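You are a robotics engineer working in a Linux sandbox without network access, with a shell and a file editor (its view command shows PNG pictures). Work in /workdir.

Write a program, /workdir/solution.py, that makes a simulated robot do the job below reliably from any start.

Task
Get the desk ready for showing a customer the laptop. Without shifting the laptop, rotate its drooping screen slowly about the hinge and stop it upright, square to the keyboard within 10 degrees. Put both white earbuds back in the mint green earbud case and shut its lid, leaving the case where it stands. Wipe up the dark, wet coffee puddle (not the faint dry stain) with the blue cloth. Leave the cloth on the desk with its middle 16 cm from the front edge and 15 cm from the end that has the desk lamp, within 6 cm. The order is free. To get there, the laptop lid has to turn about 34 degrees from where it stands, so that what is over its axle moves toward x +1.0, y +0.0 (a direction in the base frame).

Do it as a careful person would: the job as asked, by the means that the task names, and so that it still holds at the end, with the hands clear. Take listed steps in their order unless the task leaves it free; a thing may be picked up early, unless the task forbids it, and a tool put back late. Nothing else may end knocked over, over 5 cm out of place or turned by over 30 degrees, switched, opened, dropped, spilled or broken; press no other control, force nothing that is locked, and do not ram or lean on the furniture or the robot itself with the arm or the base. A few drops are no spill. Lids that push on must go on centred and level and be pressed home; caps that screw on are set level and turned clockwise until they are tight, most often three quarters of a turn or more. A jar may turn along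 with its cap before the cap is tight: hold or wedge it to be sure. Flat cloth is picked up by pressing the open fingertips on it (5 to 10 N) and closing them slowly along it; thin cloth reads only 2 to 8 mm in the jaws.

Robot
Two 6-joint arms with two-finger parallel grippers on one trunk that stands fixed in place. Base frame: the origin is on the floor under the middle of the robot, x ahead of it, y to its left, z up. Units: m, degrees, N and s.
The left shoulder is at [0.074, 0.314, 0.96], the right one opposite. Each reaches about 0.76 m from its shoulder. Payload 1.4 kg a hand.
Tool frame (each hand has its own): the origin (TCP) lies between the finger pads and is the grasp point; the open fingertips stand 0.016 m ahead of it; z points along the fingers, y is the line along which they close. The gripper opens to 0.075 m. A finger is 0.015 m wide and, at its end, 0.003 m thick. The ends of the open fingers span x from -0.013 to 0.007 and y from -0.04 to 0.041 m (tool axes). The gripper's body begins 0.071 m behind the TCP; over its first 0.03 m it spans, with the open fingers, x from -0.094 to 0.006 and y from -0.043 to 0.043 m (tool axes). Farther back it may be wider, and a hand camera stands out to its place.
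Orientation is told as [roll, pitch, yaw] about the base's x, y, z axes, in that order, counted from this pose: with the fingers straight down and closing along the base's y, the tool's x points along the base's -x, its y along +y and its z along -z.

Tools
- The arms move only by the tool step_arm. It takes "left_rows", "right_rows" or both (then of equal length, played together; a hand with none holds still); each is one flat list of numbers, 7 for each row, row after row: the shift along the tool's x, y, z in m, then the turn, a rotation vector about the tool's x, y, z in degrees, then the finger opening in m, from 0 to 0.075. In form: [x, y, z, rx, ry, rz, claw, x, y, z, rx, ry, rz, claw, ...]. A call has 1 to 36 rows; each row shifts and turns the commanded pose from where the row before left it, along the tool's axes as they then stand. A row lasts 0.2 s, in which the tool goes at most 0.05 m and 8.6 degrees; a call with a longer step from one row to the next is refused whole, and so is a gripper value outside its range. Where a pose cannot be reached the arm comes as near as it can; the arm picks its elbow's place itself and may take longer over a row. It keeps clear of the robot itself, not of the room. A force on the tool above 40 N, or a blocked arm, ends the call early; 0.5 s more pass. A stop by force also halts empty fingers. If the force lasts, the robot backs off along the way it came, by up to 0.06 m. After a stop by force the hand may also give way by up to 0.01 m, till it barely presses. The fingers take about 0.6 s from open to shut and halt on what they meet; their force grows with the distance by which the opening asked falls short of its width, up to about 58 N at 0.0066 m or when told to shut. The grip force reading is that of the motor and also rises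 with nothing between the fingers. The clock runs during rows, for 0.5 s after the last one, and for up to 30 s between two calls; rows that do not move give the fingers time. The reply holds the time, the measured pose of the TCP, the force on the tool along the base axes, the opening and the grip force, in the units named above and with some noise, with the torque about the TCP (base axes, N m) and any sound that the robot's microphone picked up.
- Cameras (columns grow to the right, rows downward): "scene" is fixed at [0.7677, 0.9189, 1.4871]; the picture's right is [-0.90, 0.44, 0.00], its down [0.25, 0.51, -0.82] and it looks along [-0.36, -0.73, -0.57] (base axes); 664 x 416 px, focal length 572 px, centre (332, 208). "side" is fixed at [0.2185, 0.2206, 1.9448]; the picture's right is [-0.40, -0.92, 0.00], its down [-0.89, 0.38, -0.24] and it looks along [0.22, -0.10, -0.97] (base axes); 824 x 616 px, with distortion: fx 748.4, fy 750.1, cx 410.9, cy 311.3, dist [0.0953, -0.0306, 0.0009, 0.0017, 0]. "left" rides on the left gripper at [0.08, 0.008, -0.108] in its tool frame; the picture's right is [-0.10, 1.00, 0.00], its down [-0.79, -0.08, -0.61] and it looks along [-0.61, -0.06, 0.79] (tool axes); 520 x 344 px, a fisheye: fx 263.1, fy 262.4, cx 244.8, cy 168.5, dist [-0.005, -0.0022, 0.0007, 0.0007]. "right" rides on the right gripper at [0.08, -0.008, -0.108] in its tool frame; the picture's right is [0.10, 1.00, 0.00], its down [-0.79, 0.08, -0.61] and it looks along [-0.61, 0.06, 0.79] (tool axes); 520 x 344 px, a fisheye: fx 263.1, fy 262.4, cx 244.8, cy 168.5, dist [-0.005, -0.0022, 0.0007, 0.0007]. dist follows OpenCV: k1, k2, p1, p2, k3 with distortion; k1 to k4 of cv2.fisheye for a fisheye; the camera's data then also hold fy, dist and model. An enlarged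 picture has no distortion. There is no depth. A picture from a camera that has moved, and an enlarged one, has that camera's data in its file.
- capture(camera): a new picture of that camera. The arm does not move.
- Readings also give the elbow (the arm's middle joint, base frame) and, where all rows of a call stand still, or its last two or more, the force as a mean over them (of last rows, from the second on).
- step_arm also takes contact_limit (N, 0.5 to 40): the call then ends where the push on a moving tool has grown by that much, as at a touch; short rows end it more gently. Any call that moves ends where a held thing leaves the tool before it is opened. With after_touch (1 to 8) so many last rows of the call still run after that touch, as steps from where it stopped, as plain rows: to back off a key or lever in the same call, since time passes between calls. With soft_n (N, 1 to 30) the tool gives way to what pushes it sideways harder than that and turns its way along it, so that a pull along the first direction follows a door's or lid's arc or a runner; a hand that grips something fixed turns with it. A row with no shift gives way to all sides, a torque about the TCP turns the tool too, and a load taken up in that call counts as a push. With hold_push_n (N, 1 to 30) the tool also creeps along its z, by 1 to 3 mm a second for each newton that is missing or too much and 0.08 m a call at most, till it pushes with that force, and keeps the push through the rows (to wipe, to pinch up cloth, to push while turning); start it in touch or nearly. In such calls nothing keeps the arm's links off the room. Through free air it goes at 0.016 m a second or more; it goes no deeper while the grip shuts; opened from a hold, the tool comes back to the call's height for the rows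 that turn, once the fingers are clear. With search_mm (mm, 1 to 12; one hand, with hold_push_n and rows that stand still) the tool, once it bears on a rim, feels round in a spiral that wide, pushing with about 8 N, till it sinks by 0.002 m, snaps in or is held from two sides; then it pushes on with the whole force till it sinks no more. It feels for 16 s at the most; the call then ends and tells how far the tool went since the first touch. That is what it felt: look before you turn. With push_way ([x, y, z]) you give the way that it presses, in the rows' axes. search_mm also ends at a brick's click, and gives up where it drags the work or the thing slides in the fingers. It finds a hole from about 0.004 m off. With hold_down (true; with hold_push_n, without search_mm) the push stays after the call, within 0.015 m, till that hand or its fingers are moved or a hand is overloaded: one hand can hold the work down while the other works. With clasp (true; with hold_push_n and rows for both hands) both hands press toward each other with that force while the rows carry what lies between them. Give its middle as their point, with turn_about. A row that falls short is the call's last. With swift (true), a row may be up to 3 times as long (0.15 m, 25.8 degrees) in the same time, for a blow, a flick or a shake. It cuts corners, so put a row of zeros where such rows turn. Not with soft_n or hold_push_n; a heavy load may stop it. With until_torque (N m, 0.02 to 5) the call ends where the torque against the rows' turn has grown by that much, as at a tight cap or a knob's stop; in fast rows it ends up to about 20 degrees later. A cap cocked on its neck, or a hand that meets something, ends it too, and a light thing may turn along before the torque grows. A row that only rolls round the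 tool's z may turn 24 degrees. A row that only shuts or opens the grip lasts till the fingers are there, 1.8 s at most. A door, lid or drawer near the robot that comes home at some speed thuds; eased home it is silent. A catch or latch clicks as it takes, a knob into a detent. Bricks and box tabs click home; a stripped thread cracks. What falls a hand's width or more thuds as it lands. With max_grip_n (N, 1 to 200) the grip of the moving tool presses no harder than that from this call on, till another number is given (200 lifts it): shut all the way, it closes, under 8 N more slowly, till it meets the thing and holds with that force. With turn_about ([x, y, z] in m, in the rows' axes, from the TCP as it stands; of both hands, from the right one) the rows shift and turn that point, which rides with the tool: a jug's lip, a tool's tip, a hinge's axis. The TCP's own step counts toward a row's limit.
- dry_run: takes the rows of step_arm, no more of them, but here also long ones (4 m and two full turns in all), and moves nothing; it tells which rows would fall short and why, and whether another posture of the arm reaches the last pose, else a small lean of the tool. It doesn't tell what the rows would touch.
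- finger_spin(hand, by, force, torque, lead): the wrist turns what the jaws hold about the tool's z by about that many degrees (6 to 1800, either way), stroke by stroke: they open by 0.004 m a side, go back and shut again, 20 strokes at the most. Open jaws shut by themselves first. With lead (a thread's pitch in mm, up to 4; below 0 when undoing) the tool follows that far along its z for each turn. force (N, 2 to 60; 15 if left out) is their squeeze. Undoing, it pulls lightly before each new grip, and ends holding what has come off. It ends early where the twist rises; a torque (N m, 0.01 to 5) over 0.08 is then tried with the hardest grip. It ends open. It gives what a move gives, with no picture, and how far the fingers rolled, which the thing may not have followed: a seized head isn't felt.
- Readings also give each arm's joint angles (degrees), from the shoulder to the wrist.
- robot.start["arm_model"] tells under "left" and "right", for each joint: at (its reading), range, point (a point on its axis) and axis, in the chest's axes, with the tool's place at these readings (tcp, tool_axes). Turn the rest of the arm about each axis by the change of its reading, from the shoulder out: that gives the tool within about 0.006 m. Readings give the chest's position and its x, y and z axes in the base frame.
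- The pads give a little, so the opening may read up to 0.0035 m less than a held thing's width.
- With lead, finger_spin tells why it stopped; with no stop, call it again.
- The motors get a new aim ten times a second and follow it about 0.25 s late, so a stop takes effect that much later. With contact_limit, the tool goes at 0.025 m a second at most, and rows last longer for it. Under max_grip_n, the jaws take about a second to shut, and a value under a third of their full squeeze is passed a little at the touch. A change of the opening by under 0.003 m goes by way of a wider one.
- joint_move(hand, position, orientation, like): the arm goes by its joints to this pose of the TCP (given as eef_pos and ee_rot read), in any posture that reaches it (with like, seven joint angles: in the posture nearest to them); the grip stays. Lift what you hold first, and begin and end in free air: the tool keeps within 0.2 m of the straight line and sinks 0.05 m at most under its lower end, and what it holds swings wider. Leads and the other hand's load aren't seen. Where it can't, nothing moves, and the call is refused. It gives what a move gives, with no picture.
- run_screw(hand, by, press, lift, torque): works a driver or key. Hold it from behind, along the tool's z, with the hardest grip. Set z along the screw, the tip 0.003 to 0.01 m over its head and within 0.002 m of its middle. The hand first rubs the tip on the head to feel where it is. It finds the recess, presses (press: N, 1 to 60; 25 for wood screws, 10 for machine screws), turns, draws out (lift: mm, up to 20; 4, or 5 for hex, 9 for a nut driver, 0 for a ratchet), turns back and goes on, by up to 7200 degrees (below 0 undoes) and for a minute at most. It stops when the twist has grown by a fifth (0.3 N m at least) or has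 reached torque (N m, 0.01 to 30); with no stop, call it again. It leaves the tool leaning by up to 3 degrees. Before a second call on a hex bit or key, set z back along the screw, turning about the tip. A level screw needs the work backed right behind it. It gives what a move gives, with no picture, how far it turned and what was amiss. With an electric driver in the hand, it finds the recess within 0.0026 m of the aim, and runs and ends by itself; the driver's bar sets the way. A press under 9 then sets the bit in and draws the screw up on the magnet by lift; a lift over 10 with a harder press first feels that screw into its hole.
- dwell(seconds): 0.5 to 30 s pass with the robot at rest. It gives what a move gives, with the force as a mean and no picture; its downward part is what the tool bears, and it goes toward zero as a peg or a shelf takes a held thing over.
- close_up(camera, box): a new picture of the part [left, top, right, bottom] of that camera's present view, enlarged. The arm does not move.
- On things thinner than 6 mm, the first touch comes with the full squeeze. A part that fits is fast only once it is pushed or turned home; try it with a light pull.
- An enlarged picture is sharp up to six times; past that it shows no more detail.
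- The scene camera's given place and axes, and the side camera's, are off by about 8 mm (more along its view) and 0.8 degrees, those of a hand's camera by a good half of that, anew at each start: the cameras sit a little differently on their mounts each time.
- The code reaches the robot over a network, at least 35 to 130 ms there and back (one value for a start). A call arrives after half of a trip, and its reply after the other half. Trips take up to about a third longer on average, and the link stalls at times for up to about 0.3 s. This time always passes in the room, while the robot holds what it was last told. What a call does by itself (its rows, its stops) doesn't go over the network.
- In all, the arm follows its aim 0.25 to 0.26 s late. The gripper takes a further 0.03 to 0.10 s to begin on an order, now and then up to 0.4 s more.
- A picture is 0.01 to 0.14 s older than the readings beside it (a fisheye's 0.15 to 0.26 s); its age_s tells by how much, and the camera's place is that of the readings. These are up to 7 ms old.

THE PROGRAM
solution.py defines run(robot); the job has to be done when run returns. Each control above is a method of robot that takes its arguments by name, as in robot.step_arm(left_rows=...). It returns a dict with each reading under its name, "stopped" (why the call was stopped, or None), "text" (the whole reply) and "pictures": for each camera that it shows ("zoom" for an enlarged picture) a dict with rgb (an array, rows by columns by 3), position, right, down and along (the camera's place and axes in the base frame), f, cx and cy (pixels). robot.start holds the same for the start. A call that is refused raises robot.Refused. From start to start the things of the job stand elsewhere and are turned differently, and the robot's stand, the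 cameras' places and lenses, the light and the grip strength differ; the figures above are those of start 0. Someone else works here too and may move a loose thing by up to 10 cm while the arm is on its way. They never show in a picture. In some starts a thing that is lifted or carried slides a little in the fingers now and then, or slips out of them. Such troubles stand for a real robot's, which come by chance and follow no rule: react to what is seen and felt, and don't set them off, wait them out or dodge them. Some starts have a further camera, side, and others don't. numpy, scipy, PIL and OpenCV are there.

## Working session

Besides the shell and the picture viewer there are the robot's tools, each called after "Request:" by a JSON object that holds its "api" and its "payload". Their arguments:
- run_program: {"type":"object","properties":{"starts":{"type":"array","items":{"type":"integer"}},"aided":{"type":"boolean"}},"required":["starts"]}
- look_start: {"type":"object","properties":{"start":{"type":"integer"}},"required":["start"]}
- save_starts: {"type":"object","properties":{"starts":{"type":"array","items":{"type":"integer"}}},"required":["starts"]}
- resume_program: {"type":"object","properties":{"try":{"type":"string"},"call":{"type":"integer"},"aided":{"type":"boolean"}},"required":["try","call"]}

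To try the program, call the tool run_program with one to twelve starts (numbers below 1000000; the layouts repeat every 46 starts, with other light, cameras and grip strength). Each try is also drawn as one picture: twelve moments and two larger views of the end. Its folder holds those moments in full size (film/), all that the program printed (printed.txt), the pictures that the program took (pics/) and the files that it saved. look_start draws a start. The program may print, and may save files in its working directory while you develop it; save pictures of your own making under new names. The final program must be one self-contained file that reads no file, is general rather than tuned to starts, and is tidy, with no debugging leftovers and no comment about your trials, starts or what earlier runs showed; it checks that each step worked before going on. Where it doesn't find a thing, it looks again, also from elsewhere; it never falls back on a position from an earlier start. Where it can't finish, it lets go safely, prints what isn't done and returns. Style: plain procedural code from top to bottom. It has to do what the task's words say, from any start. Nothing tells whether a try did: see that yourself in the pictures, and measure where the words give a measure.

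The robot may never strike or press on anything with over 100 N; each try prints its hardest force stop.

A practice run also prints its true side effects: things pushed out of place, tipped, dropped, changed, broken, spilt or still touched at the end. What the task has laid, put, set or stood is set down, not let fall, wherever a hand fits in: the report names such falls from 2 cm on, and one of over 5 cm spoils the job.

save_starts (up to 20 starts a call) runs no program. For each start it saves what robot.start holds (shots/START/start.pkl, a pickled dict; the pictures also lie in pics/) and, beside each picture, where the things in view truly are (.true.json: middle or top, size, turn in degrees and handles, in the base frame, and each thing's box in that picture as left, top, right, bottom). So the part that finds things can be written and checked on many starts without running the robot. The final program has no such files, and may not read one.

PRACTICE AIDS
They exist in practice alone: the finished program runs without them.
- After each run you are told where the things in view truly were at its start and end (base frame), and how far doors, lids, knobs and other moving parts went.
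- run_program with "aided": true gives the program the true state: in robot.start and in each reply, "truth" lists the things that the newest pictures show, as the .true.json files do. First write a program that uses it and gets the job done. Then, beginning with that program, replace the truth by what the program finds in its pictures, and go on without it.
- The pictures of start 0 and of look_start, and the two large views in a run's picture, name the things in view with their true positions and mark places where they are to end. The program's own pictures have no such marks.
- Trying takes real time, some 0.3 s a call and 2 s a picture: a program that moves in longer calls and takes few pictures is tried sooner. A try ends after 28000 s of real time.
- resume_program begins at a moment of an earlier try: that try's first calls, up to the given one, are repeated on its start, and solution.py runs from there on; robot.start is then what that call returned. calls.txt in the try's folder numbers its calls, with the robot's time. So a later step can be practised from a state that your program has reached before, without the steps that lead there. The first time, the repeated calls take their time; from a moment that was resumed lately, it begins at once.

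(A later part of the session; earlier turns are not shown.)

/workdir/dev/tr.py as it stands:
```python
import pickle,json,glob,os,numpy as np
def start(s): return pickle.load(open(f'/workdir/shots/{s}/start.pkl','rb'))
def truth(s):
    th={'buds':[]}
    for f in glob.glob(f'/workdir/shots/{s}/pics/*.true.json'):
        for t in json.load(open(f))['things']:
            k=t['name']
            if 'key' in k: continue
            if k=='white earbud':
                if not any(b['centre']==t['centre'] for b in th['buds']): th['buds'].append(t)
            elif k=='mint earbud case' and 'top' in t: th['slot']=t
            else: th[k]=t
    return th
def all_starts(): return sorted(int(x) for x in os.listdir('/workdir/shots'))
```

View /workdir/view/b.png

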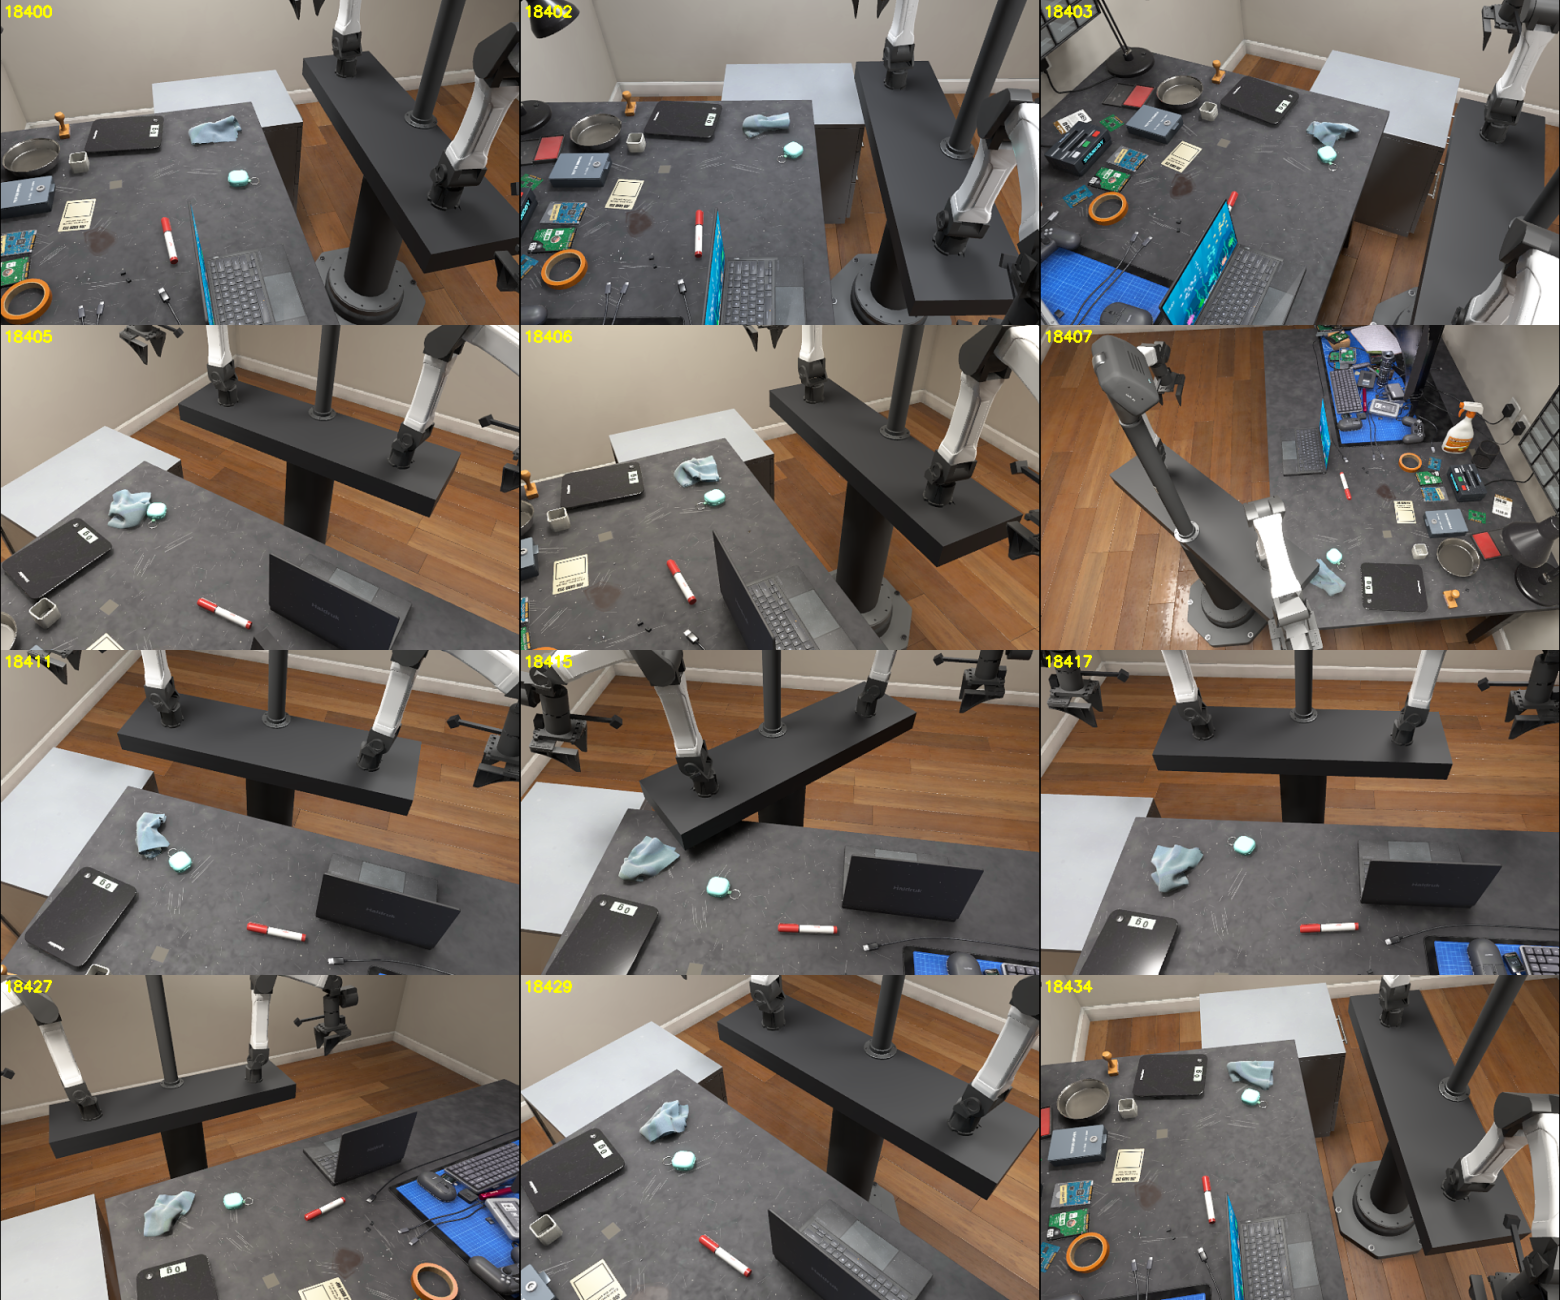

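View /workdir/view/a.png

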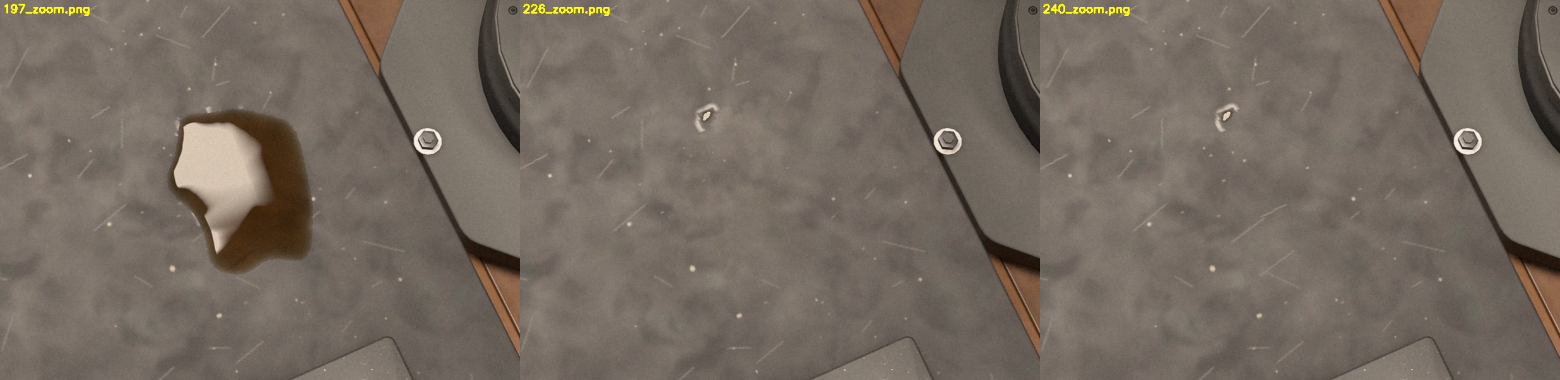

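```bash
cd /workdir; ls src; wc -l src/*; grep -n "puddle" solution.py | head -60
```

```text
10_head.py
20_arm.py
30_move.py
40_sight.py
50_find.py
60_laptop.py
70_buds.py
80_cloth.py
90_run.py
   86 src/10_head.py
  154 src/20_arm.py
  201 src/30_move.py
  137 src/40_sight.py
  456 src/50_find.py
  156 src/60_laptop.py
  317 src/70_buds.py
  298 src/80_cloth.py
   29 src/90_run.py
 1834 total
1:"""Get the desk ready: laptop screen upright, earbuds in their shut case, puddle wiped, cloth put by."""
716:def find_puddle(view):
717:    """The points of the desk that the puddle covers, its glints included."""
748:    """The points in and round the puddle's place that still show coffee, or None if that place is hidden."""
756:    away = cKDTree(world["puddle"]).query(points, distance_upper_bound=0.05)[0]
1115:def find_cloth_and_puddle(robot):
1116:    world["puddle"] = search(robot, find_puddle, "the puddle")
1399:    taken = np.vstack([world["puddle"][::20], world["cloth"][::20]] + [bud["at"] for bud in world["buds"]])
1498:    find_cloth_and_puddle(robot)
1510:# ---------------------------------------------------------------- the cloth and the puddle
1691:    """What is left of the puddle, from an enlarged picture where that takes in all of its place."""
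1692:    closer = close_up(robot, view["camera"], world["puddle"].mean(0), 0.11)
1768:    """What is left of the puddle, droplets aside. While its place is hidden, that is what was last seen."""
1769:    for view in look_round(robot, world["puddle"].mean(0)):
1785:    find_cloth_and_puddle(robot)
1787:    wet, reason, effort, gatherings = world["puddle"], "more tries did not help", 0, 0
1831:                       (clean_desk, "wiping up the puddle and putting the cloth by")):
```

```bash
cd /workdir; sed -n 520,900p solution.py
```

```text
def read_picture(camera, picture):
    """A view: the camera's data, and for each pixel its brightness and colour against the grey desk."""
    view = dict(picture, camera=camera, axes=lens_axes(picture))
    view["position"] = np.array(picture["position"], float)
    if camera in HANDS:
        view["hand"] = (*measured(camera), now[camera + "_gripper_width"])
        view["position"] += view["hand"][1] @ mount.get(camera, np.zeros(3))
    view["clear"] = 1 - own_parts(view)
    rgb = picture["rgb"].astype(np.float32) + 3
    level = rgb.mean(-1)
    grey = (np.ptp(rgb, axis=-1) < 0.16 * level) & (level > 45) & (level < 190) & (view["clear"] > 0)
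    rgb /= np.median(rgb[grey], 0) if grey.any() else 100
    level = rgb.mean(-1)
    red, blue = ((rgb[..., i] - rgb[..., 1]) / (level + 0.04) for i in (0, 2))
    view["layers"] = np.dstack([level, red, blue, view["clear"]]).astype(np.float32)
    return view


def capture(robot, camera):
    lenses[camera] = robot.capture(camera=camera)["pictures"][camera]
    return read_picture(camera, lenses[camera])


def close_up(robot, camera, at, half):
    """An enlarged view of the surroundings of a point, or None where the camera does not look that way."""
    lens = dict(lenses[camera], axes=lens_axes(lenses[camera]))
    if camera in HANDS:
        p, R = measured(camera)
        lens.update(position=p + R @ camera_in_hand[camera][0], axes=R @ camera_in_hand[camera][1])
    size = np.array(lens["rgb"].shape[1::-1])
    middle = project(lens, at)
    if not np.all((middle > 0) & (middle < size)):
        return None
    shape = np.ones(2) if camera in HANDS else size / size[1]
    reach = shape * min(half * lens["f"] / np.linalg.norm(at - lens["position"]), size[1] / 2 - 1)
    middle = np.clip(middle, reach, size - reach)
    reply = robot.close_up(camera=camera, box=[int(v) for v in (*(middle - reach), *(middle + reach))])
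    return read_picture(camera, reply["pictures"]["zoom"])


def sample(view, points):
    """Brightness, redness, blueness and whether the sight is clear, at points in space."""
    pixels = project(view, points).astype(np.float32)
    flat = pixels.reshape(-1, pixels.shape[-2], 2)
    values = cv2.remap(view["layers"], flat[..., 0], flat[..., 1], cv2.INTER_LINEAR).reshape(pixels.shape[:-1] + (4,))
    return values[..., 0], values[..., 1], values[..., 2], values[..., 3] > 0.99


def level_points(origin, yaw, xs, ys, z=DESK_Z):
    """A level grid of points, with rows along the yaw and columns to its left."""
    return at_height(origin, z) + xs[:, None, None] * heading(yaw) + ys[None, :, None] * heading(yaw + 90)


def blobs(mask, least):
    """The connected parts of a mask that have some least number of pixels, largest first."""
    count, labels, stats, _ = cv2.connectedComponentsWithStats(mask.astype(np.uint8))
    areas = stats[:, cv2.CC_STAT_AREA]
    return [labels == i for i in sorted(range(1, count), key=lambda i: -areas[i]) if areas[i] >= least]


# ---------------------------------------------------------------- finding things

def finger_edges(view, offsets):
    """How sharply the fingertips' outline shows, if the camera sat off its place by each offset."""
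    p, R, opening = view["hand"]
    back, heel, toe, outer, flank = [(-0.0209, 0, -0.004), (-0.0042, 0, 0.016), (0.0049, 0.0007, 0.016),
                                     (0.0049, 0.0031, 0.016), (0.0049, 0.0067, -0.004)]
    edges = np.linspace([back, heel, toe, outer], [heel, toe, outer, flank], 10, axis=1) + [0, opening / 2, 0]
    edges = p + np.concatenate([edges, edges * [1, -1, 1]])[:, 1:-1] @ R.T
    along = np.diff(project(view, edges[:, [0, -1]]), axis=1)[..., None]
    along /= np.linalg.norm(along, axis=2, keepdims=True)
    pixels = project(view, edges - (offsets @ R.T)[:, None, None]).astype(np.float32).reshape(len(offsets), -1, 2)
    picture = np.log(cv2.GaussianBlur(view["rgb"].astype(np.float32), (0, 0), 0.7) + 8)
    du, dv = (cv2.remap(cv2.Sobel(picture, cv2.CV_32F, *order), pixels[..., 0], pixels[..., 1], cv2.INTER_LINEAR)
              .reshape(len(offsets), 8, -1, 3) for order in ((1, 0), (0, 1)))
    return np.sqrt(np.abs(du * along[:, :, 1] - dv * along[:, :, 0]).mean(-1)).mean(-1) @ np.tile([1, 1, 0.7, 1.5], 2)


def find_mount(hand, views):
    """How far a hand's camera sits from its given place, told by where it sees the open fingertips."""
    best = np.zeros(3)
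    for steps, size in ((12, 0.001), (5, 0.00025)):
        across = np.arange(-steps, steps + 1) * size
        offsets = best + np.stack(grid(across, across, np.arange(-7, 8) * 2.5 * size), -1) @ camera_in_hand[hand][1].T
        best = offsets[sum(finger_edges(view, offsets) for view in views).argmax()]
    return best


def is_grey(level, red, blue):
    return (np.abs(red) < 0.07) & (np.abs(blue) < 0.07) & (level < 1.45)


def is_brown(red, blue, least):
    return (red > 0.4 * least) & (blue < -0.3 * least) & (red - blue > least)


def find_desk(views):
    """The desk's front corner at the lamp's end (the right one), and the way from the front edge inward."""
    span = np.arange(-1.0, 1.001, 0.004)
    floor, beyond = np.zeros((2, len(span), len(span)), np.float32)
    for view in views:
        points = level_points(np.zeros(3), 0, span, span, DESK_Z - 0.008)
        level, red, blue, clear = sample(view, points)
        steep = (view["position"][2] - DESK_Z) / np.linalg.norm(points - view["position"], axis=-1)
        weight = clear * (0.25 * steep ** 2 if view["camera"] in HANDS else steep)
        brown, white = is_brown(red, blue, 0.2), (level > 1.55) & (np.abs(red) + np.abs(blue) < 0.14)
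        floor += weight * (1.0 * brown - is_grey(level, red, blue))
        beyond += weight * (1.0 * (brown | white) - is_grey(level, red, blue))

    def steps(evidence, yaw, axis):
        """For lines across one axis: how well the near side looks like no desk, and the far side like desk."""
        turned = cv2.warpAffine(evidence, cv2.getRotationMatrix2D((len(span) // 2,) * 2, -yaw, 1), evidence.shape)
        near, far = (ndimage.uniform_filter1d(np.roll(turned, k, axis), 8, axis) for k in (4, -4))
        return np.sqrt(np.maximum(near, 0) * np.maximum(-far, 0))

    yaws = np.arange(-80.0, 80.1, 1.0)
    fronts = np.array([steps(floor, yaw, 0).sum(1) * (span > 0.1) * (span < 0.6) for yaw in yaws])
    i, j = np.unravel_index(fronts.argmax(), fronts.shape)
    ends = steps(beyond, yaws[i], 1)[j:j + 130].sum(0) * (span < 0)
    if fronts.max() < 8 or ends.max() < 4:
        return None
    corner = DESK_Z * UP + span[j] * heading(yaws[i]) + span[ends.argmax()] * heading(yaws[i] + 90)
    equations = []
    for view, (side, length) in itertools.product(views, ((0, 0.9), (1, -0.55))):
        for inward, along, weight in desk_edge(view, corner, yaws[i] + 90 * side, length):
            equations.append(weight * np.array([1 - side, side, -along, inward]))
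    equations = np.vstack(equations + [0.3 * np.eye(3, 4)])
    x, y, twist = np.linalg.lstsq(equations[:, :3], equations[:, 3], rcond=None)[0]
    return dict(at=corner + turn(2, yaws[i]) @ [x, y, 0], yaw=yaws[i] + np.degrees(twist))


def desk_edge(view, corner, yaw, length):
    """Weighted points of the innermost long edge near a line through the corner, with desk on its inner side."""
    inward, along = np.arange(-0.04, 0.075, 0.002), np.linspace(0, length, int(abs(length) / 0.01))
    points = level_points(corner, yaw, inward, along)
    level, red, blue, clear = sample(view, points)
    brighter, redder = (np.roll(a, -2, 0) - np.roll(a, 2, 0) for a in (np.log(level + 0.05), red - blue))
    change = np.maximum(brighter, 0) / 0.3 + np.maximum(-brighter - 0.3, 0) / 0.2 + np.maximum(-redder, 0) / 0.2
    desk_within = np.roll(is_grey(level, red, blue) & clear, -3, 0)
    edge = np.minimum(change, 1) * (change > 0.4) * desk_within * np.roll(clear, 3, 0)
    edge[:3] = edge[-3:] = 0
    slants = np.tan(np.radians(np.arange(-5, 5.1, 0.25)))[:, None, None]
    rows = np.arange(len(inward))[:, None] + np.round(slants * (along - along.mean()) / 0.002).astype(int)
    lines = edge[np.clip(rows, 0, len(inward) - 1), np.arange(len(along))]
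    votes = ndimage.gaussian_filter1d(lines.sum(-1), 1.0, axis=1)
    slant = votes.max(1).argmax()
    peaks = (votes[slant] == ndimage.maximum_filter1d(votes[slant], 5)) & (votes[slant] > max(0.7 * votes.max(), 10))
    if not peaks.any():
        return []
    row = np.flatnonzero(peaks)[-1]
    on = np.flatnonzero(lines[slant, row] > 0)
    rows = rows[slant, row, on]
    sight = np.linalg.norm(points[rows, on] - view["position"], axis=1)
    error = sight * (0.06 if view["camera"] in HANDS else 0.01) * sight / (view["position"][2] - DESK_Z)
    return zip(inward[rows], along[on], 0.01 / error)


def desk_points(step, z=DESK_Z):
    """A grid over the part of the desk on which the job's things can lie."""
    desk = world["desk"]
    return level_points(desk["at"], desk["yaw"], np.arange(0.002, 0.6, step), np.arange(0.002, 1.0, step), z)


def share_in_sight(blob, clear, margin=3):
    """The share of a blob's rim that nothing hides, judged some pixels outside it."""
    return clear[np.abs(ndimage.distance_transform_edt(blob == 0) - margin) < 0.7].mean()


def is_cloth(level, red, blue):
    """Blue, or the greenish grey that it turns where it has taken up coffee."""
    return (red < -0.05) & (red > -0.35) & (red + blue > -0.18) & (red + blue < 0) & (level > 0.45)


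def is_mint(level, red, blue):
    return (red * level < -0.14) & (red < -0.09) & (blue < 0.015) & (blue > 0.62 * red)


def is_coffee(level, red, blue):
    return is_brown(red, blue, 0.5) & (level < 0.62)


def find_cloth(view):
    """The points of the desk that the cloth covers, and the share of its outline that lies in clear sight."""
    points = desk_points(0.003, DESK_Z + 0.012)
    *colour, clear = sample(view, points)
    mask = is_cloth(*(cv2.GaussianBlur(layer, (0, 0), 1.0) for layer in colour)) & clear
    if "case" in world:
        mask &= np.linalg.norm(points - world["case"]["at"], axis=-1) > 0.042
    mask = ndimage.binary_closing(ndimage.binary_opening(mask, iterations=3), iterations=3)
    for blob in blobs(mask, 400)[:1]:
        blob = ndimage.binary_fill_holes(blob)
        return points[blob], share_in_sight(blob, clear, 12 if view["camera"] in HANDS else 3)
    return None, 0.0


def find_puddle(view):
    """The points of the desk that the puddle covers, its glints included."""
    points = desk_points(0.002)[8:]
    *colour, clear = sample(view, points)
    coffee = ndimage.binary_opening(is_coffee(*colour) & clear)
    for blob in blobs(ndimage.binary_closing(coffee, iterations=3), 400)[:1]:
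        hull = np.zeros(blob.shape, np.uint8)
        cv2.fillConvexPoly(hull, cv2.convexHull(np.argwhere(blob)[:, ::-1].astype(np.int32)), 1)
        if share_in_sight(hull, clear) > 0.97:
            with_glints = ndimage.binary_closing(blob | (colour[0] > 1.3), iterations=2)
            return points[(hull > 0) & ndimage.binary_fill_holes(with_glints)]
    return None


def find_cloth_shift(view, cloth):
    """How far the cloth lies from the points that it was thought to cover, though part of it may be hidden.
    Its size in the picture tells how high the camera is."""
    span = np.arange(-0.12, 0.121, 0.006)
    shifts = np.stack(grid(span, span, np.arange(-0.03, 0.021, 0.01)), -1)
    around = cloth.mean(0) + np.stack(grid(span[::2], span[::2], [0]), -1)
    away = cKDTree(cloth).query(around)[0]
    inside = away[away < 0.03] < 0.003
    *colour, clear = sample(view, shifts[:, None] + around[away < 0.03])
    agreement = clear * (is_cloth(*colour) - 0.5) * (2 * inside - 1)
    match = agreement.sum(-1) / inside.sum() - 0.5 * np.linalg.norm(shifts * [1, 1, 1.4], axis=1)
    best = match.argmax()
    if agreement[best, inside].mean() > 0.08:
        return shifts[best] * [1, 1, 0]
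    return None if sample(view, cloth[::5])[3].mean() > 0.4 else np.zeros(3)


def find_wet(view):
    """The points in and round the puddle's place that still show coffee, or None if that place is hidden."""
    points = desk_points(0.002)[12:]
    level, red, blue, clear = sample(view, points)
    screen = np.zeros_like(view["clear"])
    for box in obstacles().get("screen", []):
        cover(screen, view, box_corners(*box))
    clear &= cv2.remap(screen, project(view, points).astype(np.float32), None, cv2.INTER_NEAREST) == 0
    clear &= ~ndimage.binary_dilation(ndimage.binary_opening(is_cloth(level, red, blue), iterations=2), iterations=8)
    away = cKDTree(world["puddle"]).query(points, distance_upper_bound=0.05)[0]
    if not np.any(away < 0.015) or clear[away < 0.015].mean() < 0.97:
        return None
    tint = cv2.GaussianBlur(red - blue, (0, 0), 1.0)
    wet = clear & (away < 0.03) & (tint - np.percentile(tint[clear & (away < 0.05)], 30) > 0.08)
    wet &= ~ndimage.binary_propagation(np.arange(len(wet))[:, None] + 0 * wet == 0, mask=tint > 0.3)
    return points[sum(blobs(wet, 6), np.zeros_like(wet))]


def rounded_squares(rings):
    """Points of a half of the case, which is given by how far its wall draws in at some heights."""
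    circle = heading(np.arange(5, 360, 10))
    square = np.sign(circle) * np.abs(circle) ** 0.65
    return np.vstack([square * [TUB_TO_HINGE - inset, TUB_HALF - inset, 0] + z * UP for z, inset in rings])


TUB_SHAPE = rounded_squares([(-0.013, 0.006), (-0.0087, 0.0012), (-0.005, 0), (-0.001, 0)])
LID_SHAPE = rounded_squares([(0.0003, 0), (0.0045, 0.0004), (0.0087, 0.0021), (0.0108, 0.0055)]) - [TUB_TO_HINGE, 0, 0]
LUG_SHAPE = box_corners(np.array([-0.027, 0, -0.0057]), np.eye(3), np.array([0.0066, 0.0033, 0.0027]))


def case_misfit(pose, view, outline):
    """How far, in mm, the pixels of an outline lie from that of the case. The pose holds its x, y, z and yaw,
    the lid's angle, and the errors of the camera's pitch and roll."""
    middle, axes = pose[:3], turn(0, pose[5]) @ turn(1, pose[6]) @ turn(2, pose[3])
    normals = heading(np.arange(0, 360, 6))[:, :2].T
    bodies = (TUB_SHAPE, LUG_SHAPE, LID_SHAPE @ turn(1, pose[4]).T + [TUB_TO_HINGE, 0, 0])
    extents = [(project(view, middle + body @ axes.T) @ normals).max(0) for body in bodies]
    outside = [(outline @ normals - extent).max(1) for extent in extents]
    return (np.min(outside, 0) - 0.8) * 1000 * np.linalg.norm(middle - view["position"]) / view["f"] + 0.3


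def find_mint(view):
    """Where on the desk the largest mint green patch lies."""
    points = desk_points(0.002, TUB_RIM_Z) - 0.06 * heading(world["desk"]["yaw"])
    *colour, clear = sample(view, points)
    mint = ndimage.binary_closing(is_mint(*colour) & clear & (colour[0] > 0.8), iterations=3)
    for blob in blobs(ndimage.binary_opening(ndimage.binary_fill_holes(mint), iterations=2), 150):
        return points[blob].mean(0)
    return None


def mint_outline(view, near):
    """The pixels round what is mint green near a place that nothing hides, and their share of all its outline."""
    level, red, blue, _ = np.moveaxis(cv2.GaussianBlur(view["layers"], (0, 0), 0.6), -1, 0)
    millimetre = view["f"] / np.linalg.norm(near - view["position"]) / 1000
    region, hull = np.zeros((2,) + level.shape, np.uint8)
    cover(region, view, near + 0.012 * UP + 0.085 * heading(np.arange(0, 360, 20)) @ view["axes"].T)
    gap = np.ones((int(2 * millimetre + 1) | 1,) * 2)
    parts = blobs(cv2.morphologyEx(region * is_mint(level, red, blue), cv2.MORPH_CLOSE, gap), 60 * millimetre ** 2)
    if not parts:
        return np.zeros((0, 2)), 0.0
    cv2.fillConvexPoly(hull, cv2.convexHull(np.argwhere(sum(parts))[:, ::-1].astype(np.int32)), 1)
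    mask = cv2.morphologyEx(hull * (np.any(parts, 0) | (view["rgb"][..., 1] > 235)), cv2.MORPH_CLOSE, gap)
    outline = np.vstack(cv2.findContours(mask, cv2.RETR_EXTERNAL, cv2.CHAIN_APPROX_NONE)[0])[:, 0]
    margin = np.ones((int(3 * millimetre + 2) | 1,) * 2)
    clear = cv2.erode(view["clear"], margin, borderValue=0)[outline[:, 1], outline[:, 0]] > 0
    return outline[clear][::clear.sum() // 120 + 1], clear.mean()


def find_case(view, known=None, angles=(LID_OPEN,)):
    """The case's pose from its outline. A hand's camera also tells how high it lies for that hand."""
    near = known["at"] if known else find_mint(view)
    outline, share = ([], 0) if near is None else mint_outline(view, near)
    if share < (0.35 if known else 0.6):
        return None
    size, eye = np.array([0.001, 0.001, 0.001, 2, 2, 2, 2]), view["position"]
    hold = np.array([0, 0, 150, 0, 0.2, 0.7, 0.7] if view["camera"] in HANDS else [0, 0, 3000, 0, 0.15, 5, 5])

    def fit_from(pose, angle, lenient):
        def errors(d):
            off = case_misfit(pose + d * size, view, outline)
            unusual = pose + d * size - [0, 0, TUB_RIM_Z, 0, angle, 0, 0]
            return np.append(off / (1 + (off / 0.8) ** 2) ** lenient, hold * unusual)

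        fit = least_squares(errors, np.zeros(7), max_nfev=30)
        return fit.cost, pose + fit.x * size, angle

    starts = [(known["at"], known["yaw"], angle) for angle in angles] if known else []
    for yaw, angle in itertools.product([known["yaw"]] if known else range(0, 360, 45), angles):
        middle = 0.45 * (TUB_TO_HINGE * heading(yaw) + lid_axes(yaw, angle) @ LID_SHAPE.mean(0)) - 0.003 * UP
        starts.append((on_level(eye, eye + rays(view, outline).mean(0), TUB_RIM_Z + middle[2]) - middle, yaw, angle))
    fits = [fit_from(np.array([*place, yaw, angle, 0, 0]), angle, 0.25) for place, yaw, angle in starts]
    pose = fit_from(*min(fits, key=lambda fit: fit[0] + 0.1 * fit[2])[1:], 0.47)[1]
    misfit = np.percentile(np.abs(case_misfit(pose, view, outline)), 70)
    if misfit > 1.0 + np.linalg.norm(near - eye) or abs(pose[2] - TUB_RIM_Z) > 0.02:
        return None
    return dict(at=pose[:3], yaw=pose[3], angle=pose[4])


def bud_axis(head, yaw):
    """Points along an earbud from its head to the end of its stem."""
    return head[..., None, :] + np.linspace(0, 0.019, 5)[:, None] * heading(yaw)[..., None, :]


def bud_contrast(view, centres, yaws):
    """For each place of the head and way of the stem: how much brighter an earbud would be than its surroundings."""
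    sight = centres.mean(0) - view["position"]
    sight /= np.linalg.norm(sight)
    across = np.cross(sight, heading(yaws))
    across = (across / np.linalg.norm(across, axis=1, keepdims=True))[:, None]
    along, stem = np.cross(across, sight), heading(yaws)[:, None]
    angles = np.radians(np.arange(0, 360, 15))[:, None]
    circle = np.cos(angles) * along + np.sin(angles) * across
    length = np.linspace(0.009, 0.019, 6)[:, None] * stem - 0.001 * UP
    parts = [0.0035 * circle[:, ::4], 0.002 * circle[:, 2::4], length, length + 0.006 * across, length - 0.006 * across,
             0.0088 * circle[:, 4:10], 0.0088 * circle[:, 9:15], 0.0088 * circle[:, 15:21],
             (BUD_STEM * stem + 0.006 * circle[:, [-4, -2, -1, 1, 2, 4]])]
    level, red, blue, clear = sample(view, centres[:, None, None] + np.concatenate(parts, 1))
    level = np.log(level + 0.03).reshape(len(centres), len(yaws), -1, 6)
    dim, level = np.sort(level[..., 0, :], -1)[..., :2].mean(-1), level.mean(-1)
    ground = np.sort(level[..., 3:], -1)
    body = 0.2 * (dim + level[..., 0] + level[..., 1]) + 0.4 * level[..., 2]
    contrast = body - 0.5 * (ground[..., -1] + ground.mean(-1))
    contrast = np.minimum(contrast, 2.5 * (np.minimum(level[..., 2], dim) - ground[..., -2]))
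    tint = np.sort((np.abs(red) + np.abs(blue)) * ~(is_brown(red, blue, 0.2) & (red + blue < 0)), -1)[..., -10]
    patchy = ground[..., -1] - ground[..., 0]
    return contrast - 2 * np.maximum(tint - 0.13, 0) - np.maximum(patchy - 0.3, 0) - 2 * (~clear).mean(-1)


def bud_likeness(view, head, yaw):
    """How well the picture round a place correlates with the shape of an earbud that lies there."""
    distance = np.linalg.norm(head - view["position"])
    sight, stem = (head - view["position"]) / distance, heading(yaw) * (BUD_STEM - 0.0025) - 0.001 * UP
    stem -= sight * (stem @ sight)
    length = np.linalg.norm(stem)
    a, b = grid(np.arange(-0.015, length + 0.012, 0.001), np.arange(-0.015, 0.0151, 0.001))
    outside = np.minimum(np.hypot(a, b) - 0.0058, np.hypot(a - np.clip(a, 0, length), b) - 0.0026)
    level, _, _, clear = sample(view, head + (a[:, None] * stem + b[:, None] * np.cross(sight, stem)) / length)
    used = clear & (outside < 0.009)
    shape = np.tanh(-outside / (0.0006 + 0.5 * distance / view["f"]))
    trend = np.column_stack([np.ones_like(a), a, b])[used]
    both = np.column_stack([shape, np.log(level + 0.1)])[used]
    return np.corrcoef((both - trend @ np.linalg.lstsq(trend, both, rcond=None)[0]).T)[0, 1]


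def find_buds(view, near=None, reach=0.15, z=BUD_Z):
    """The earbuds that lie on the desk, the plainest first."""
    span = np.arange(-reach, reach, 0.0015)
    points = desk_points(0.0015, z) if near is None else level_points(near, 0, span, span, z)
    level, red, blue, clear = sample(view, points)
    light = np.log(level + 0.03)
    ground = cv2.medianBlur(np.uint8(np.clip(light * 50 + 180, 0, 255)), 25) / 50 - 3.6
    spot = cv2.GaussianBlur(light, (0, 0), 2) - ground
    spot *= clear & (cv2.GaussianBlur(np.abs(red) + np.abs(blue), (0, 0), 2) < 0.16)
```

```bash
cd /workdir; cat src/80_cloth.py src/90_run.py
```

```text
# ---------------------------------------------------------------- the cloth and the puddle

CLOTH_GOAL = (0.16, 0.15)
DROPLET = 20  # points of 4 mm2
UNFOLDED = 0.062  # the spread about its middle from which the cloth counts as unfolded
CARRY_Z, WAD_Z = DESK_Z + 0.17, DESK_Z + 0.02
WAD_SPINE, WAD_RADIUS, WAD_AHEAD = np.array([-0.04, 0, 0.04]), 0.05, 0.012


def plan_cloth_pose(hand, places, costs, opening, leans, sweep=None):
    """The cost and the pose of the best way to bring the fingertips straight down to one of some places. With sweep,
    they hold the cloth, whose middle is to come there and to move that far all round without meeting anything."""
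    index, swing, tilt, lean = grid(range(len(places)), np.arange(-90, 91, 15), np.arange(-18, 43, 6), leans)
    place, cost = places[index.astype(int)], costs[index.astype(int)]
    outward = bearing(place - SHOULDER[hand])
    R = attitude(outward + swing, tilt, lean)
    p = place - apply(R, TIP)
    cost = cost + (swing / 45) ** 2 + ((tilt - 25) / 20) ** 2 + (lean / 10) ** 2
    if sweep is not None:
        p -= WAD_AHEAD * heading(outward + swing)
        wad = place[:, None] + heading(outward + swing)[:, None] * WAD_SPINE[:, None] + 0.01 * UP
        things = obstacles()
        for boxes, room, give in ((things.get("tub", []), 0.02, 0.007),
                                  (things.get("ring", []), 0.01, 0.01),
                                  ([BASE_PLATE, *things.get("laptop", [])], 0, 0.015)):
            cost += (np.maximum(sweep + room - gap_to_boxes(wad, WAD_RADIUS, boxes), 0) / give) ** 2
    around = [p + (sweep or 0) * heading(outward + a) for a in range(0, 360, 90)]
    points = np.array([p + 0.05 * UP, p * [1, 1, 0] + CARRY_Z * UP, *around])
    room = 0.02 if sweep is None else 0.035
    cost, k = best_pose(hand, points, R, cost, opening, ("desk",), room, range(6 if sweep else 3))
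    return cost, p[k], R[k]


def plan_pinch(hand):
    off = np.arange(0, 0.031, 0.005)
    middle = at_height(world["cloth"].mean(0), DESK_Z + 0.008)
    places = middle - off[:, None] * heading(bearing(middle - SHOULDER[hand]))
    return plan_cloth_pose(hand, places, (off / 0.015) ** 2, OPEN, [0])


def wipe_radius(wet):
    return np.clip(np.linalg.norm(wet - wet.mean(0), axis=1).max() + 0.01, 0.02, 0.035)


def plan_wipe(hand, wet):
    middle = at_height(wet.mean(0), WAD_Z)
    return plan_cloth_pose(hand, middle[None], np.zeros(1), 0.01, np.arange(-24, 25, 12), wipe_radius(wet))


def plan_laying(hand):
    """As near to the cloth's place as the hand gets, with room left round the case."""
    inward, leftward = grid(np.arange(-0.02, 0.041, 0.02), np.r_[-0.035, -0.02:0.041:0.02, 0.1, 0.16])
    places = np.array([at_height(on_desk(*spot), WAD_Z) for spot in np.column_stack([inward, leftward]) + CLOTH_GOAL])
    costs = np.minimum(np.hypot(inward, leftward) / 0.015, 4 + 10 * leftward) ** 2
    return plan_cloth_pose(hand, places, costs, 0.06, [-12, 0, 12], 0)


def best_stroke(strokes, cost):
    """The cost and the way of the best among some shifts of the cloth, which must not sweep the case along."""
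    if "case" in world:
        gap = np.linalg.norm((world["cloth"][::7] + strokes[:, None] - world["case"]["at"])[..., :2], axis=-1).min(1)
        cost = cost + (np.maximum(0.045 - gap, 0) / 0.006) ** 2
    return cost.min(), strokes[cost.argmin()]


def stroke_nearer(hand):
    """The shift that brings a far cloth within a hand's reach."""
    way = (world["cloth"].mean(0) - SHOULDER[hand]) * [1, 1, 0]
    slant, length = grid(np.arange(-30, 31, 10), np.arange(0.03, 0.121, 0.01))
    strokes = -length[:, None] * heading((bearing(way) + world["desk"]["yaw"]) / 2 + slant)
    beyond = np.maximum(np.linalg.norm(way + strokes, axis=1) - 0.645, 0)
    return best_stroke(strokes, (length / 0.06) ** 2 + (slant / 25) ** 2 + (beyond / 0.014) ** 2)


def stroke_home():
    """The shift that brings the cloth to its place, as far as the robot's own base plate allows."""
    span = np.arange(-0.036, 0.037, 0.006)
    off = np.stack(grid(span, span, [0]), -1)
    places = on_desk(*CLOTH_GOAL) + off
    crowding = np.maximum(0.05 - np.linalg.norm(from_the_plate(places), axis=1), 0)
    cost = (np.linalg.norm(off, axis=1) / 0.015) ** 2 + (crowding / 0.012) ** 2
    return best_stroke((places - world["cloth"].mean(0)) * [1, 1, 0], cost)[1]


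def plan_drag(hand, stroke, effort=0):
    """The cost and the pose of the best way to draw the cloth along under the closed fingertips.
    With more effort they stay farther from its rim."""
    middle = at_height(world["cloth"].mean(0), DESK_Z + 0.006)
    outward = bearing(middle - SHOULDER[hand])
    off, swing, tilt, lean = grid(np.arange(-0.04, 0.061, 0.005), np.arange(-90, 91, 15), np.arange(-20, 31, 10),
                                  np.arange(0, 61, 5))
    R = attitude(outward + swing, tilt, -np.sign(swing) * lean)
    p = middle - off[:, None] * heading(outward) - apply(R, TIP)
    best_off = -0.3 * stroke @ heading(outward) - 0.015 * effort
    cost = ((off - best_off) / 0.015) ** 2 + (lean / 40) ** 2 + (tilt / 30) ** 2
    cost, k = best_pose(hand, np.array([p + stroke, p + 0.06 * UP, p]), R, cost, 0.0, ("desk",), 0.02)
    return cost, p[k], R[k]


def come_over_cloth(robot, hand, plan, opening):
    """Hover over the cloth as a plan has it, and follow it if it has been moved. Returns the pose to come down to."""
    make_room(robot, hand)
    for _ in range(3):
        cost, p, R = plan()
        if not np.isfinite(cost):
            break
        travel(robot, hand, p + 0.06 * UP, R, opening, room=0.045)
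        offset = find_cloth_shift(capture(robot, hand), world["cloth"])
        if offset is None:
            break
        world["cloth"] = world["cloth"] + 0.6 * offset
        if np.linalg.norm(offset) < 0.045:
            cost, there, axes = plan()
            same = np.isfinite(cost) and np.abs(axes - R).max() < 0.3
            return (there, axes) if same else (p, R)
    raise Trouble("the cloth is no longer where it was")


def drag_cloth(robot, hand, stroke, effort):
    p, R = come_over_cloth(robot, hand, lambda: plan_drag(hand, stroke, effort), 0.0)
    slide(robot, hand, p + 0.025 * UP, R, step=0.008)
    p = touch_down(robot, hand, p, R, 4 + effort)
    slide(robot, hand, p + stroke, R, step=0.006, rest=2, force=3 * unit(stroke) - (4 + effort) * UP)
    slide(robot, hand, p + stroke + 0.06 * UP, R, step=0.008)


def level_fingertips(robot, hand, p, R, newtons):
    """Rock the pressing hand the way that it is twisted, till both open fingertips bear alike. Returns that pose."""
    axis = unit(np.cross(R[:, 1], UP))
    axis *= np.copysign(1, axis @ now[hand + "_ft_torque"])
    rock = Rotation.from_rotvec(axis, degrees=True).as_matrix()
    for _ in range(6):
        if axis @ now[hand + "_ft_torque"] < 0.1:
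            break
        p, R = p + (R - rock @ R) @ TIP - np.radians(OPEN / 2) * UP, rock @ R
        slide(robot, hand, p, R, rest=1, force=-newtons * UP)
    return p, R


def pinch_cloth(robot, hand, newtons):
    """Press the open fingertips on the cloth, close them slowly, and lift it clear of the desk."""
    p, R = come_over_cloth(robot, hand, lambda: plan_pinch(hand), OPEN)
    slide(robot, hand, p + 0.015 * UP, R, step=0.008)
    p, level = level_fingertips(robot, hand, touch_down(robot, hand, p, R, newtons), R, newtons)
    for opening in np.linspace(OPEN, 0, 6)[1:]:
        try:
            set_jaws(robot, hand, opening, rows=2, max_grip_n=200)
        except Slip:
            slide(robot, hand, p, level, step=0.003, force=-newtons * UP)
    holding[hand] = (p + 0.012 * UP, R)
    world["cloth laid"] = False
    slide(robot, hand, at_height(p, CARRY_Z), R)
    check_cloth_held(hand)


def check_cloth_held(hand):
    if now[hand + "_gripper_width"] < 0.0015:
        raise Trouble("the cloth is not in the fingers")


def carry_cloth(robot, hand, p, R):
    travel(robot, hand, at_height(p, CARRY_Z), R, step=0.024, room=0.04)
    check_cloth_held(hand)


def wipe(robot, hand, wet, turns):
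    """Press the gathered cloth on the wet place and rub it round in circles that widen and narrow again."""
    cost, p, R = plan_wipe(hand, wet)
    if not np.isfinite(cost):
        raise Trouble("the %s hand does not reach the coffee" % hand)
    carry_cloth(robot, hand, p, R)
    slide(robot, hand, p + 0.015 * UP, R)
    p = touch_down(robot, hand, p, R, 7)
    angles = np.arange(20, 360 * turns + 1, 20)
    share = np.minimum(1, np.minimum(angles / 180, (360 * turns - angles) / 540))[:, None]
    points = p + wipe_radius(wet) * share * heading(angles)
    follow(robot, hand, points, [R] * len(angles), 3 * share * heading(angles + 90) - 7 * UP)
    slide(robot, hand, at_height(p, CARRY_Z), R)


def look_for_coffee(robot, view):
    """What is left of the puddle, from an enlarged picture where that takes in all of its place."""
    closer = close_up(robot, view["camera"], world["puddle"].mean(0), 0.11)
    wet = closer and find_wet(closer)
    return find_wet(view) if wet is None else wet


def wipe_up(robot, hand, wet):
    """Wipe till no coffee shows, with a look after each round."""
    for turns in (5, 3, 3, 3):
        wipe(robot, hand, wet, turns)
        _, p, R = plan_laying(hand)
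        carry_cloth(robot, hand, off_the_plate(p), R)
        for camera in fixed_cameras():
            left = look_for_coffee(robot, capture(robot, camera))
            if left is not None:
                wet = left
                break
        if not len(wet):
            return


def from_the_plate(points):
    """The level way to some points from the robot's own base plate."""
    middle, _, half = BASE_PLATE
    return (points - np.clip(points, middle - half, middle + half)) * [1, 1, 0]


def off_the_plate(p):
    """The nearest point at which the hanging cloth comes down clear of the plate."""
    away = from_the_plate(p)
    return p + unit(away) * max(0.085 - np.linalg.norm(away), 0)


def lay_cloth(robot, hand):
    cost, place, R = plan_laying(hand)
    if not np.isfinite(cost):
        raise Trouble("the %s hand does not reach the cloth's place" % hand)
    p = off_the_plate(place)
    carry_cloth(robot, hand, p, R)
    slide(robot, hand, p + 0.012 * UP, R, step=0.008)
    p = at_height(place, touch_down(robot, hand, p, R, 2)[2])
    slide(robot, hand, p, R, step=0.005, force=-2 * UP)
    set_jaws(robot, hand, 0.06, rows=4)
    del holding[hand]
    world["cloth laid"] = True
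    world["cloth"] = world["cloth"] + at_height(p, 0) - at_height(world["cloth"].mean(0), 0)
    slide(robot, hand, p + 0.1 * UP, R, step=0.008)


def use_cloth(robot, wet, effort):
    """Take the cloth, wipe what is wet and lay it in its place. If it lies too far off, pull it nearer instead;
    if it has been laid down just short of its place, slide it there."""
    middle, plans = world["cloth"].mean(0), []
    for hand in HANDS:
        later = min(plan_wipe(hand, wet)[0] if len(wet) else 0, 200) + min(plan_laying(hand)[0], 40)
        plans.append((later + plan_pinch(hand)[0], hand, None))
        if not np.isfinite(plans[-1][0]) and apart(middle, SHOULDER[hand]) > 0.6:
            cost, stroke = stroke_nearer(hand)
            plans.append((later + 10 + cost + plan_drag(hand, stroke)[0], hand, stroke))
        if not len(wet) and apart(middle, on_desk(*CLOTH_GOAL)) < 0.1:
            for share in (1, 0.6):
                stroke = share * stroke_home()
                bias = -20 * share + (0 if world["cloth laid"] else 100)
                plans.append((plan_drag(hand, stroke)[0] + bias, hand, stroke))
    cost, hand, stroke = min(plans, key=lambda plan: plan[0])
    if not np.isfinite(cost):
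        raise Trouble("neither hand reaches the cloth")
    if stroke is not None:
        drag_cloth(robot, hand, stroke, effort)
        return
    pinch_cloth(robot, hand, 7 + effort)
    if len(wet) and np.isfinite(plan_wipe(hand, wet)[0]):
        wipe_up(robot, hand, wet)
    lay_cloth(robot, hand)


def still_wet(robot, wet):
    """What is left of the puddle, droplets aside. While its place is hidden, that is what was last seen."""
    for view in look_round(robot, world["puddle"].mean(0)):
        left = look_for_coffee(robot, view)
        if left is not None:
            return left if len(left) > DROPLET else left[:0]
    return wet


def sprawls_onto_case():
    if "case" not in world or np.linalg.norm(world["cloth"].std(0)) < UNFOLDED:
        return False
    return np.linalg.norm(world["cloth"] - world["case"]["at"], axis=1).min() < 0.05


def clean_desk(robot):
    """Go on till no coffee shows and the cloth is in its place. If it fell there or sprawls onto the case,
    it is taken up and laid down again."""
    find_cloth_and_puddle(robot)
    world["cloth laid"] = True
    wet, reason, effort, gatherings = world["puddle"], "more tries did not help", 0, 0
    for tries in range(10):
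        before = world["cloth"].mean(0)
        try:
            use_cloth(robot, wet, effort)
        except Trouble as trouble:
            reason = trouble
            let_go(robot)
        doubt = 1 - locate_cloth(robot, world["cloth"].mean(0))
        effort = min(effort + 1, 3) if apart(world["cloth"].mean(0), before) < 0.015 else 0
        wet = still_wet(robot, wet)
        if not len(wet) and gatherings < 2 and sprawls_onto_case():
            world["cloth laid"], gatherings = False, gatherings + 1
        off = apart(world["cloth"].mean(0), on_desk(*CLOTH_GOAL))
        good_enough = 0.055 if np.linalg.norm(stroke_home()) < 0.02 else min(0.03 + 0.004 * tries, 0.055)
        if not len(wet) and off < good_enough + 0.05 * doubt and (world["cloth laid"] or tries > 6):
            return
    raise Trouble("%.0f cm2 of coffee show and the cloth lies %.0f cm off its place: %s"
                  % (0.04 * len(wet), 100 * off, reason))


# ---------------------------------------------------------------- the job

def clear_hands(robot):
    let_go(robot)
    for hand in HANDS:
        park(robot, hand)


def attempt(robot, step, what):
    """Do a step and return whether it was finished; if not, tell what is not done."""
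    try:
        step(robot)
        return True
    except (Trouble, robot.Refused) as trouble:
        print("Not done: %s (%s)." % (what, trouble))
        return False


def run(robot):
    if not attempt(robot, get_ready, "the whole job"):
        return
    for step, what in ((raise_screen, "setting the laptop's screen upright"),
                       (pack_case, "putting the earbuds away in their shut case"),
                       (clean_desk, "wiping up the puddle and putting the cloth by")):
        if not attempt(robot, step, what) and not attempt(robot, let_go, "letting go"):
            return
    attempt(robot, clear_hands, "taking the hands clear of the desk")
```

```bash
cd /workdir; cat dev/off.py; cat runs/038_start18406/calls.txt | cut -c1-150 | sed -n 85,210p
```

```text
# offline harness: from off import * ; S = the solution's library
import sys,types,glob,numpy as np,cv2
sys.path.insert(0,'/workdir/dev')
from tr import *
np.set_printoptions(precision=4,suppress=True,linewidth=200)
S=types.ModuleType('S');exec(compile(''.join(open(f).read() for f in sorted(glob.glob('/workdir/src/*.py')))+open('/workdir/dev/devlib.py').read(),'S','exec'),S.__dict__)
def reset():
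    for d in(S.now,S.aim,S.sent,S.jaws,S.world,S.mount,S.lenses,S.camera_in_hand): d.clear()
def load(s,cams=('side','scene','left','right')):
    reset();st=start(s);S.begin(types.SimpleNamespace(start=st));S.note_cameras(st['pictures'])
    return {c:S.read_picture(c,st['pictures'][c]) for c in cams},S.true_world(truth(s)),truth(s)
def sheet(ims,cols,out='/workdir/view/a.png',w=None):
    if w: ims=[cv2.resize(i,(w,int(w*i.shape[0]/i.shape[1])),interpolation=cv2.INTER_AREA if i.shape[1]>w else cv2.INTER_CUBIC) for i in ims]
    h=max(i.shape[0] for i in ims);w=max(i.shape[1] for i in ims)
    ims=[np.pad(i,((0,h-i.shape[0]),(0,w-i.shape[1]),(0,0))) for i in ims]
    while len(ims)%cols: ims.append(np.zeros_like(ims[0]))
    cv2.imwrite(out,np.vstack([np.hstack(ims[i:i+cols]) for i in range(0,len(ims),cols)])[:,:,::-1])
def label(im,t): im=np.ascontiguousarray(im);cv2.putText(im,str(t),(4,20),0,0.6,(255,255,0),2);return im
def outline(im,mask,c=(255,0,0)):
    im=np.ascontiguousarray(im).copy();cv2.drawContours(im,cv2.findContours(mask.astype(np.uint8),cv2.RETR_LIST,cv2.CHAIN_APPROX_NONE)[0],-1,c,1);return im
def rec(path):
    """state and view of one recorded picture"""
    d=pickle.load(open(path,'rb'));reset();S.now.update(d.get('now') or fake_now(d));S.now.update(d['reply']);S.world.update(d['world']);S.mount.update(d['mount']);S.camera_in_hand.update(d['cih']);S.aim.update(d['aim'])
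    S.holding.clear();S.holding.update(d.get('holding') or {h:1 for h in S.HANDS if 0.003<S.now[h+'_gripper_width']<0.015})
    cam=d['kw']['camera'];pic=d['reply']['pictures'];pic=pic.get('zoom',pic.get(cam))
    return S.read_picture(cam,pic),d
def run_truth(folder):
    return S.true_world(truth(int(folder.rstrip('/').split('start')[-1])%46))
def fake_now(d):
    n={}
    for h in S.HANDS:
        p,R=d['aim'][h];c=d['reply']['pictures'].get(h)
        if c: R=np.column_stack([c[k] for k in('right','down','along')])@d['cih'][h][1].T;p=c['position']-R@d['cih'][h][0]
        n[h+'_eef_pos']=p;n[h+'_ee_rot']=S.Rotation.from_matrix(R@S.attitude(0,0)).as_euler('xyz',degrees=True);n[h+'_gripper_width']=0.075
    return n
85 182.6 s step_arm
86 182.7 s close_up
87 184.4 s step_arm
88 185.4 s step_arm
89 186.4 s step_arm
90 187.4 s step_arm
91 188.4 s step_arm
92 189.3 s step_arm
93 190.5 s step_arm
94 191.5 s step_arm
95 192.5 s step_arm
96 193.5 s step_arm
97 194.5 s step_arm
98 195.5 s step_arm
99 196.7 s step_arm
100 198.8 s step_arm
101 202.8 s step_arm
102 202.9 s close_up
103 211.0 s step_arm
104 211.1 s capture
105 220.0 s step_arm
106 220.1 s close_up
107 228.0 s step_arm
108 228.1 s capture
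109 229.0 s capture
110 236.2 s step_arm
111 236.3 s capture
112 238.8 s step_arm
113 238.9 s capture
114 246.5 s step_arm
115 252.6 s step_arm
116 252.6 s capture
117 254.8 s step_arm
118 254.9 s capture
119 261.8 s step_arm
120 267.0 s step_arm
121 267.1 s capture
122 269.6 s step_arm
123 269.7 s capture
124 276.6 s step_arm
125 281.4 s step_arm
126 281.5 s capture
127 284.1 s step_arm
128 284.2 s capture
129 290.6 s step_arm
130 297.4 s step_arm
131 297.5 s close_up
132 300.0 s step_arm
133 301.6 s step_arm
134 302.5 s step_arm
135 303.5 s step_arm
136 304.5 s step_arm
137 306.3 s step_arm
138 307.7 s step_arm
139 309.1 s step_arm
140 310.5 s step_arm
141 311.8 s step_arm
142 313.2 s step_arm
143 314.2 s step_arm
144 315.0 s step_arm
145 315.8 s step_arm
146 318.0 s step_arm
147 325.8 s step_arm
148 325.9 s close_up
149 333.9 s step_arm
150 334.0 s capture
151 334.2 s capture
152 342.8 s step_arm
153 344.4 s step_arm
154 344.4 s capture
155 346.9 s step_arm
156 350.1 s step_arm
157 351.7 s step_arm
158 355.7 s step_arm
159 358.1 s step_arm
160 365.9 s step_arm
161 366.7 s step_arm
162 366.8 s capture
163 367.0 s capture
164 367.2 s close_up
165 375.9 s step_arm
166 376.8 s step_arm
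167 376.9 s capture
168 379.5 s step_arm
169 382.3 s step_arm
170 383.7 s step_arm
171 384.8 s step_arm
172 385.7 s step_arm
173 386.7 s step_arm
174 388.7 s step_arm
175 390.4 s step_arm
176 392.3 s step_arm
177 394.0 s step_arm
178 399.8 s step_arm
179 403.4 s step_arm
180 407.6 s step_arm
181 410.4 s step_arm
182 413.2 s step_arm
183 415.0 s step_arm
184 422.8 s step_arm
185 430.7 s step_arm
186 434.9 s step_arm
187 438.4 s step_arm
188 443.5 s step_arm
189 443.6 s capture
190 443.8 s close_up
191 445.1 s step_arm
192 448.9 s step_arm
193 450.9 s step_arm
194 452.3 s step_arm
195 453.4 s step_arm
196 454.4 s step_arm
197 455.2 s step_arm
198 457.0 s step_arm
199 460.2 s step_arm
200 466.0 s step_arm
201 466.1 s capture
202 466.3 s capture
203 466.5 s close_up
```

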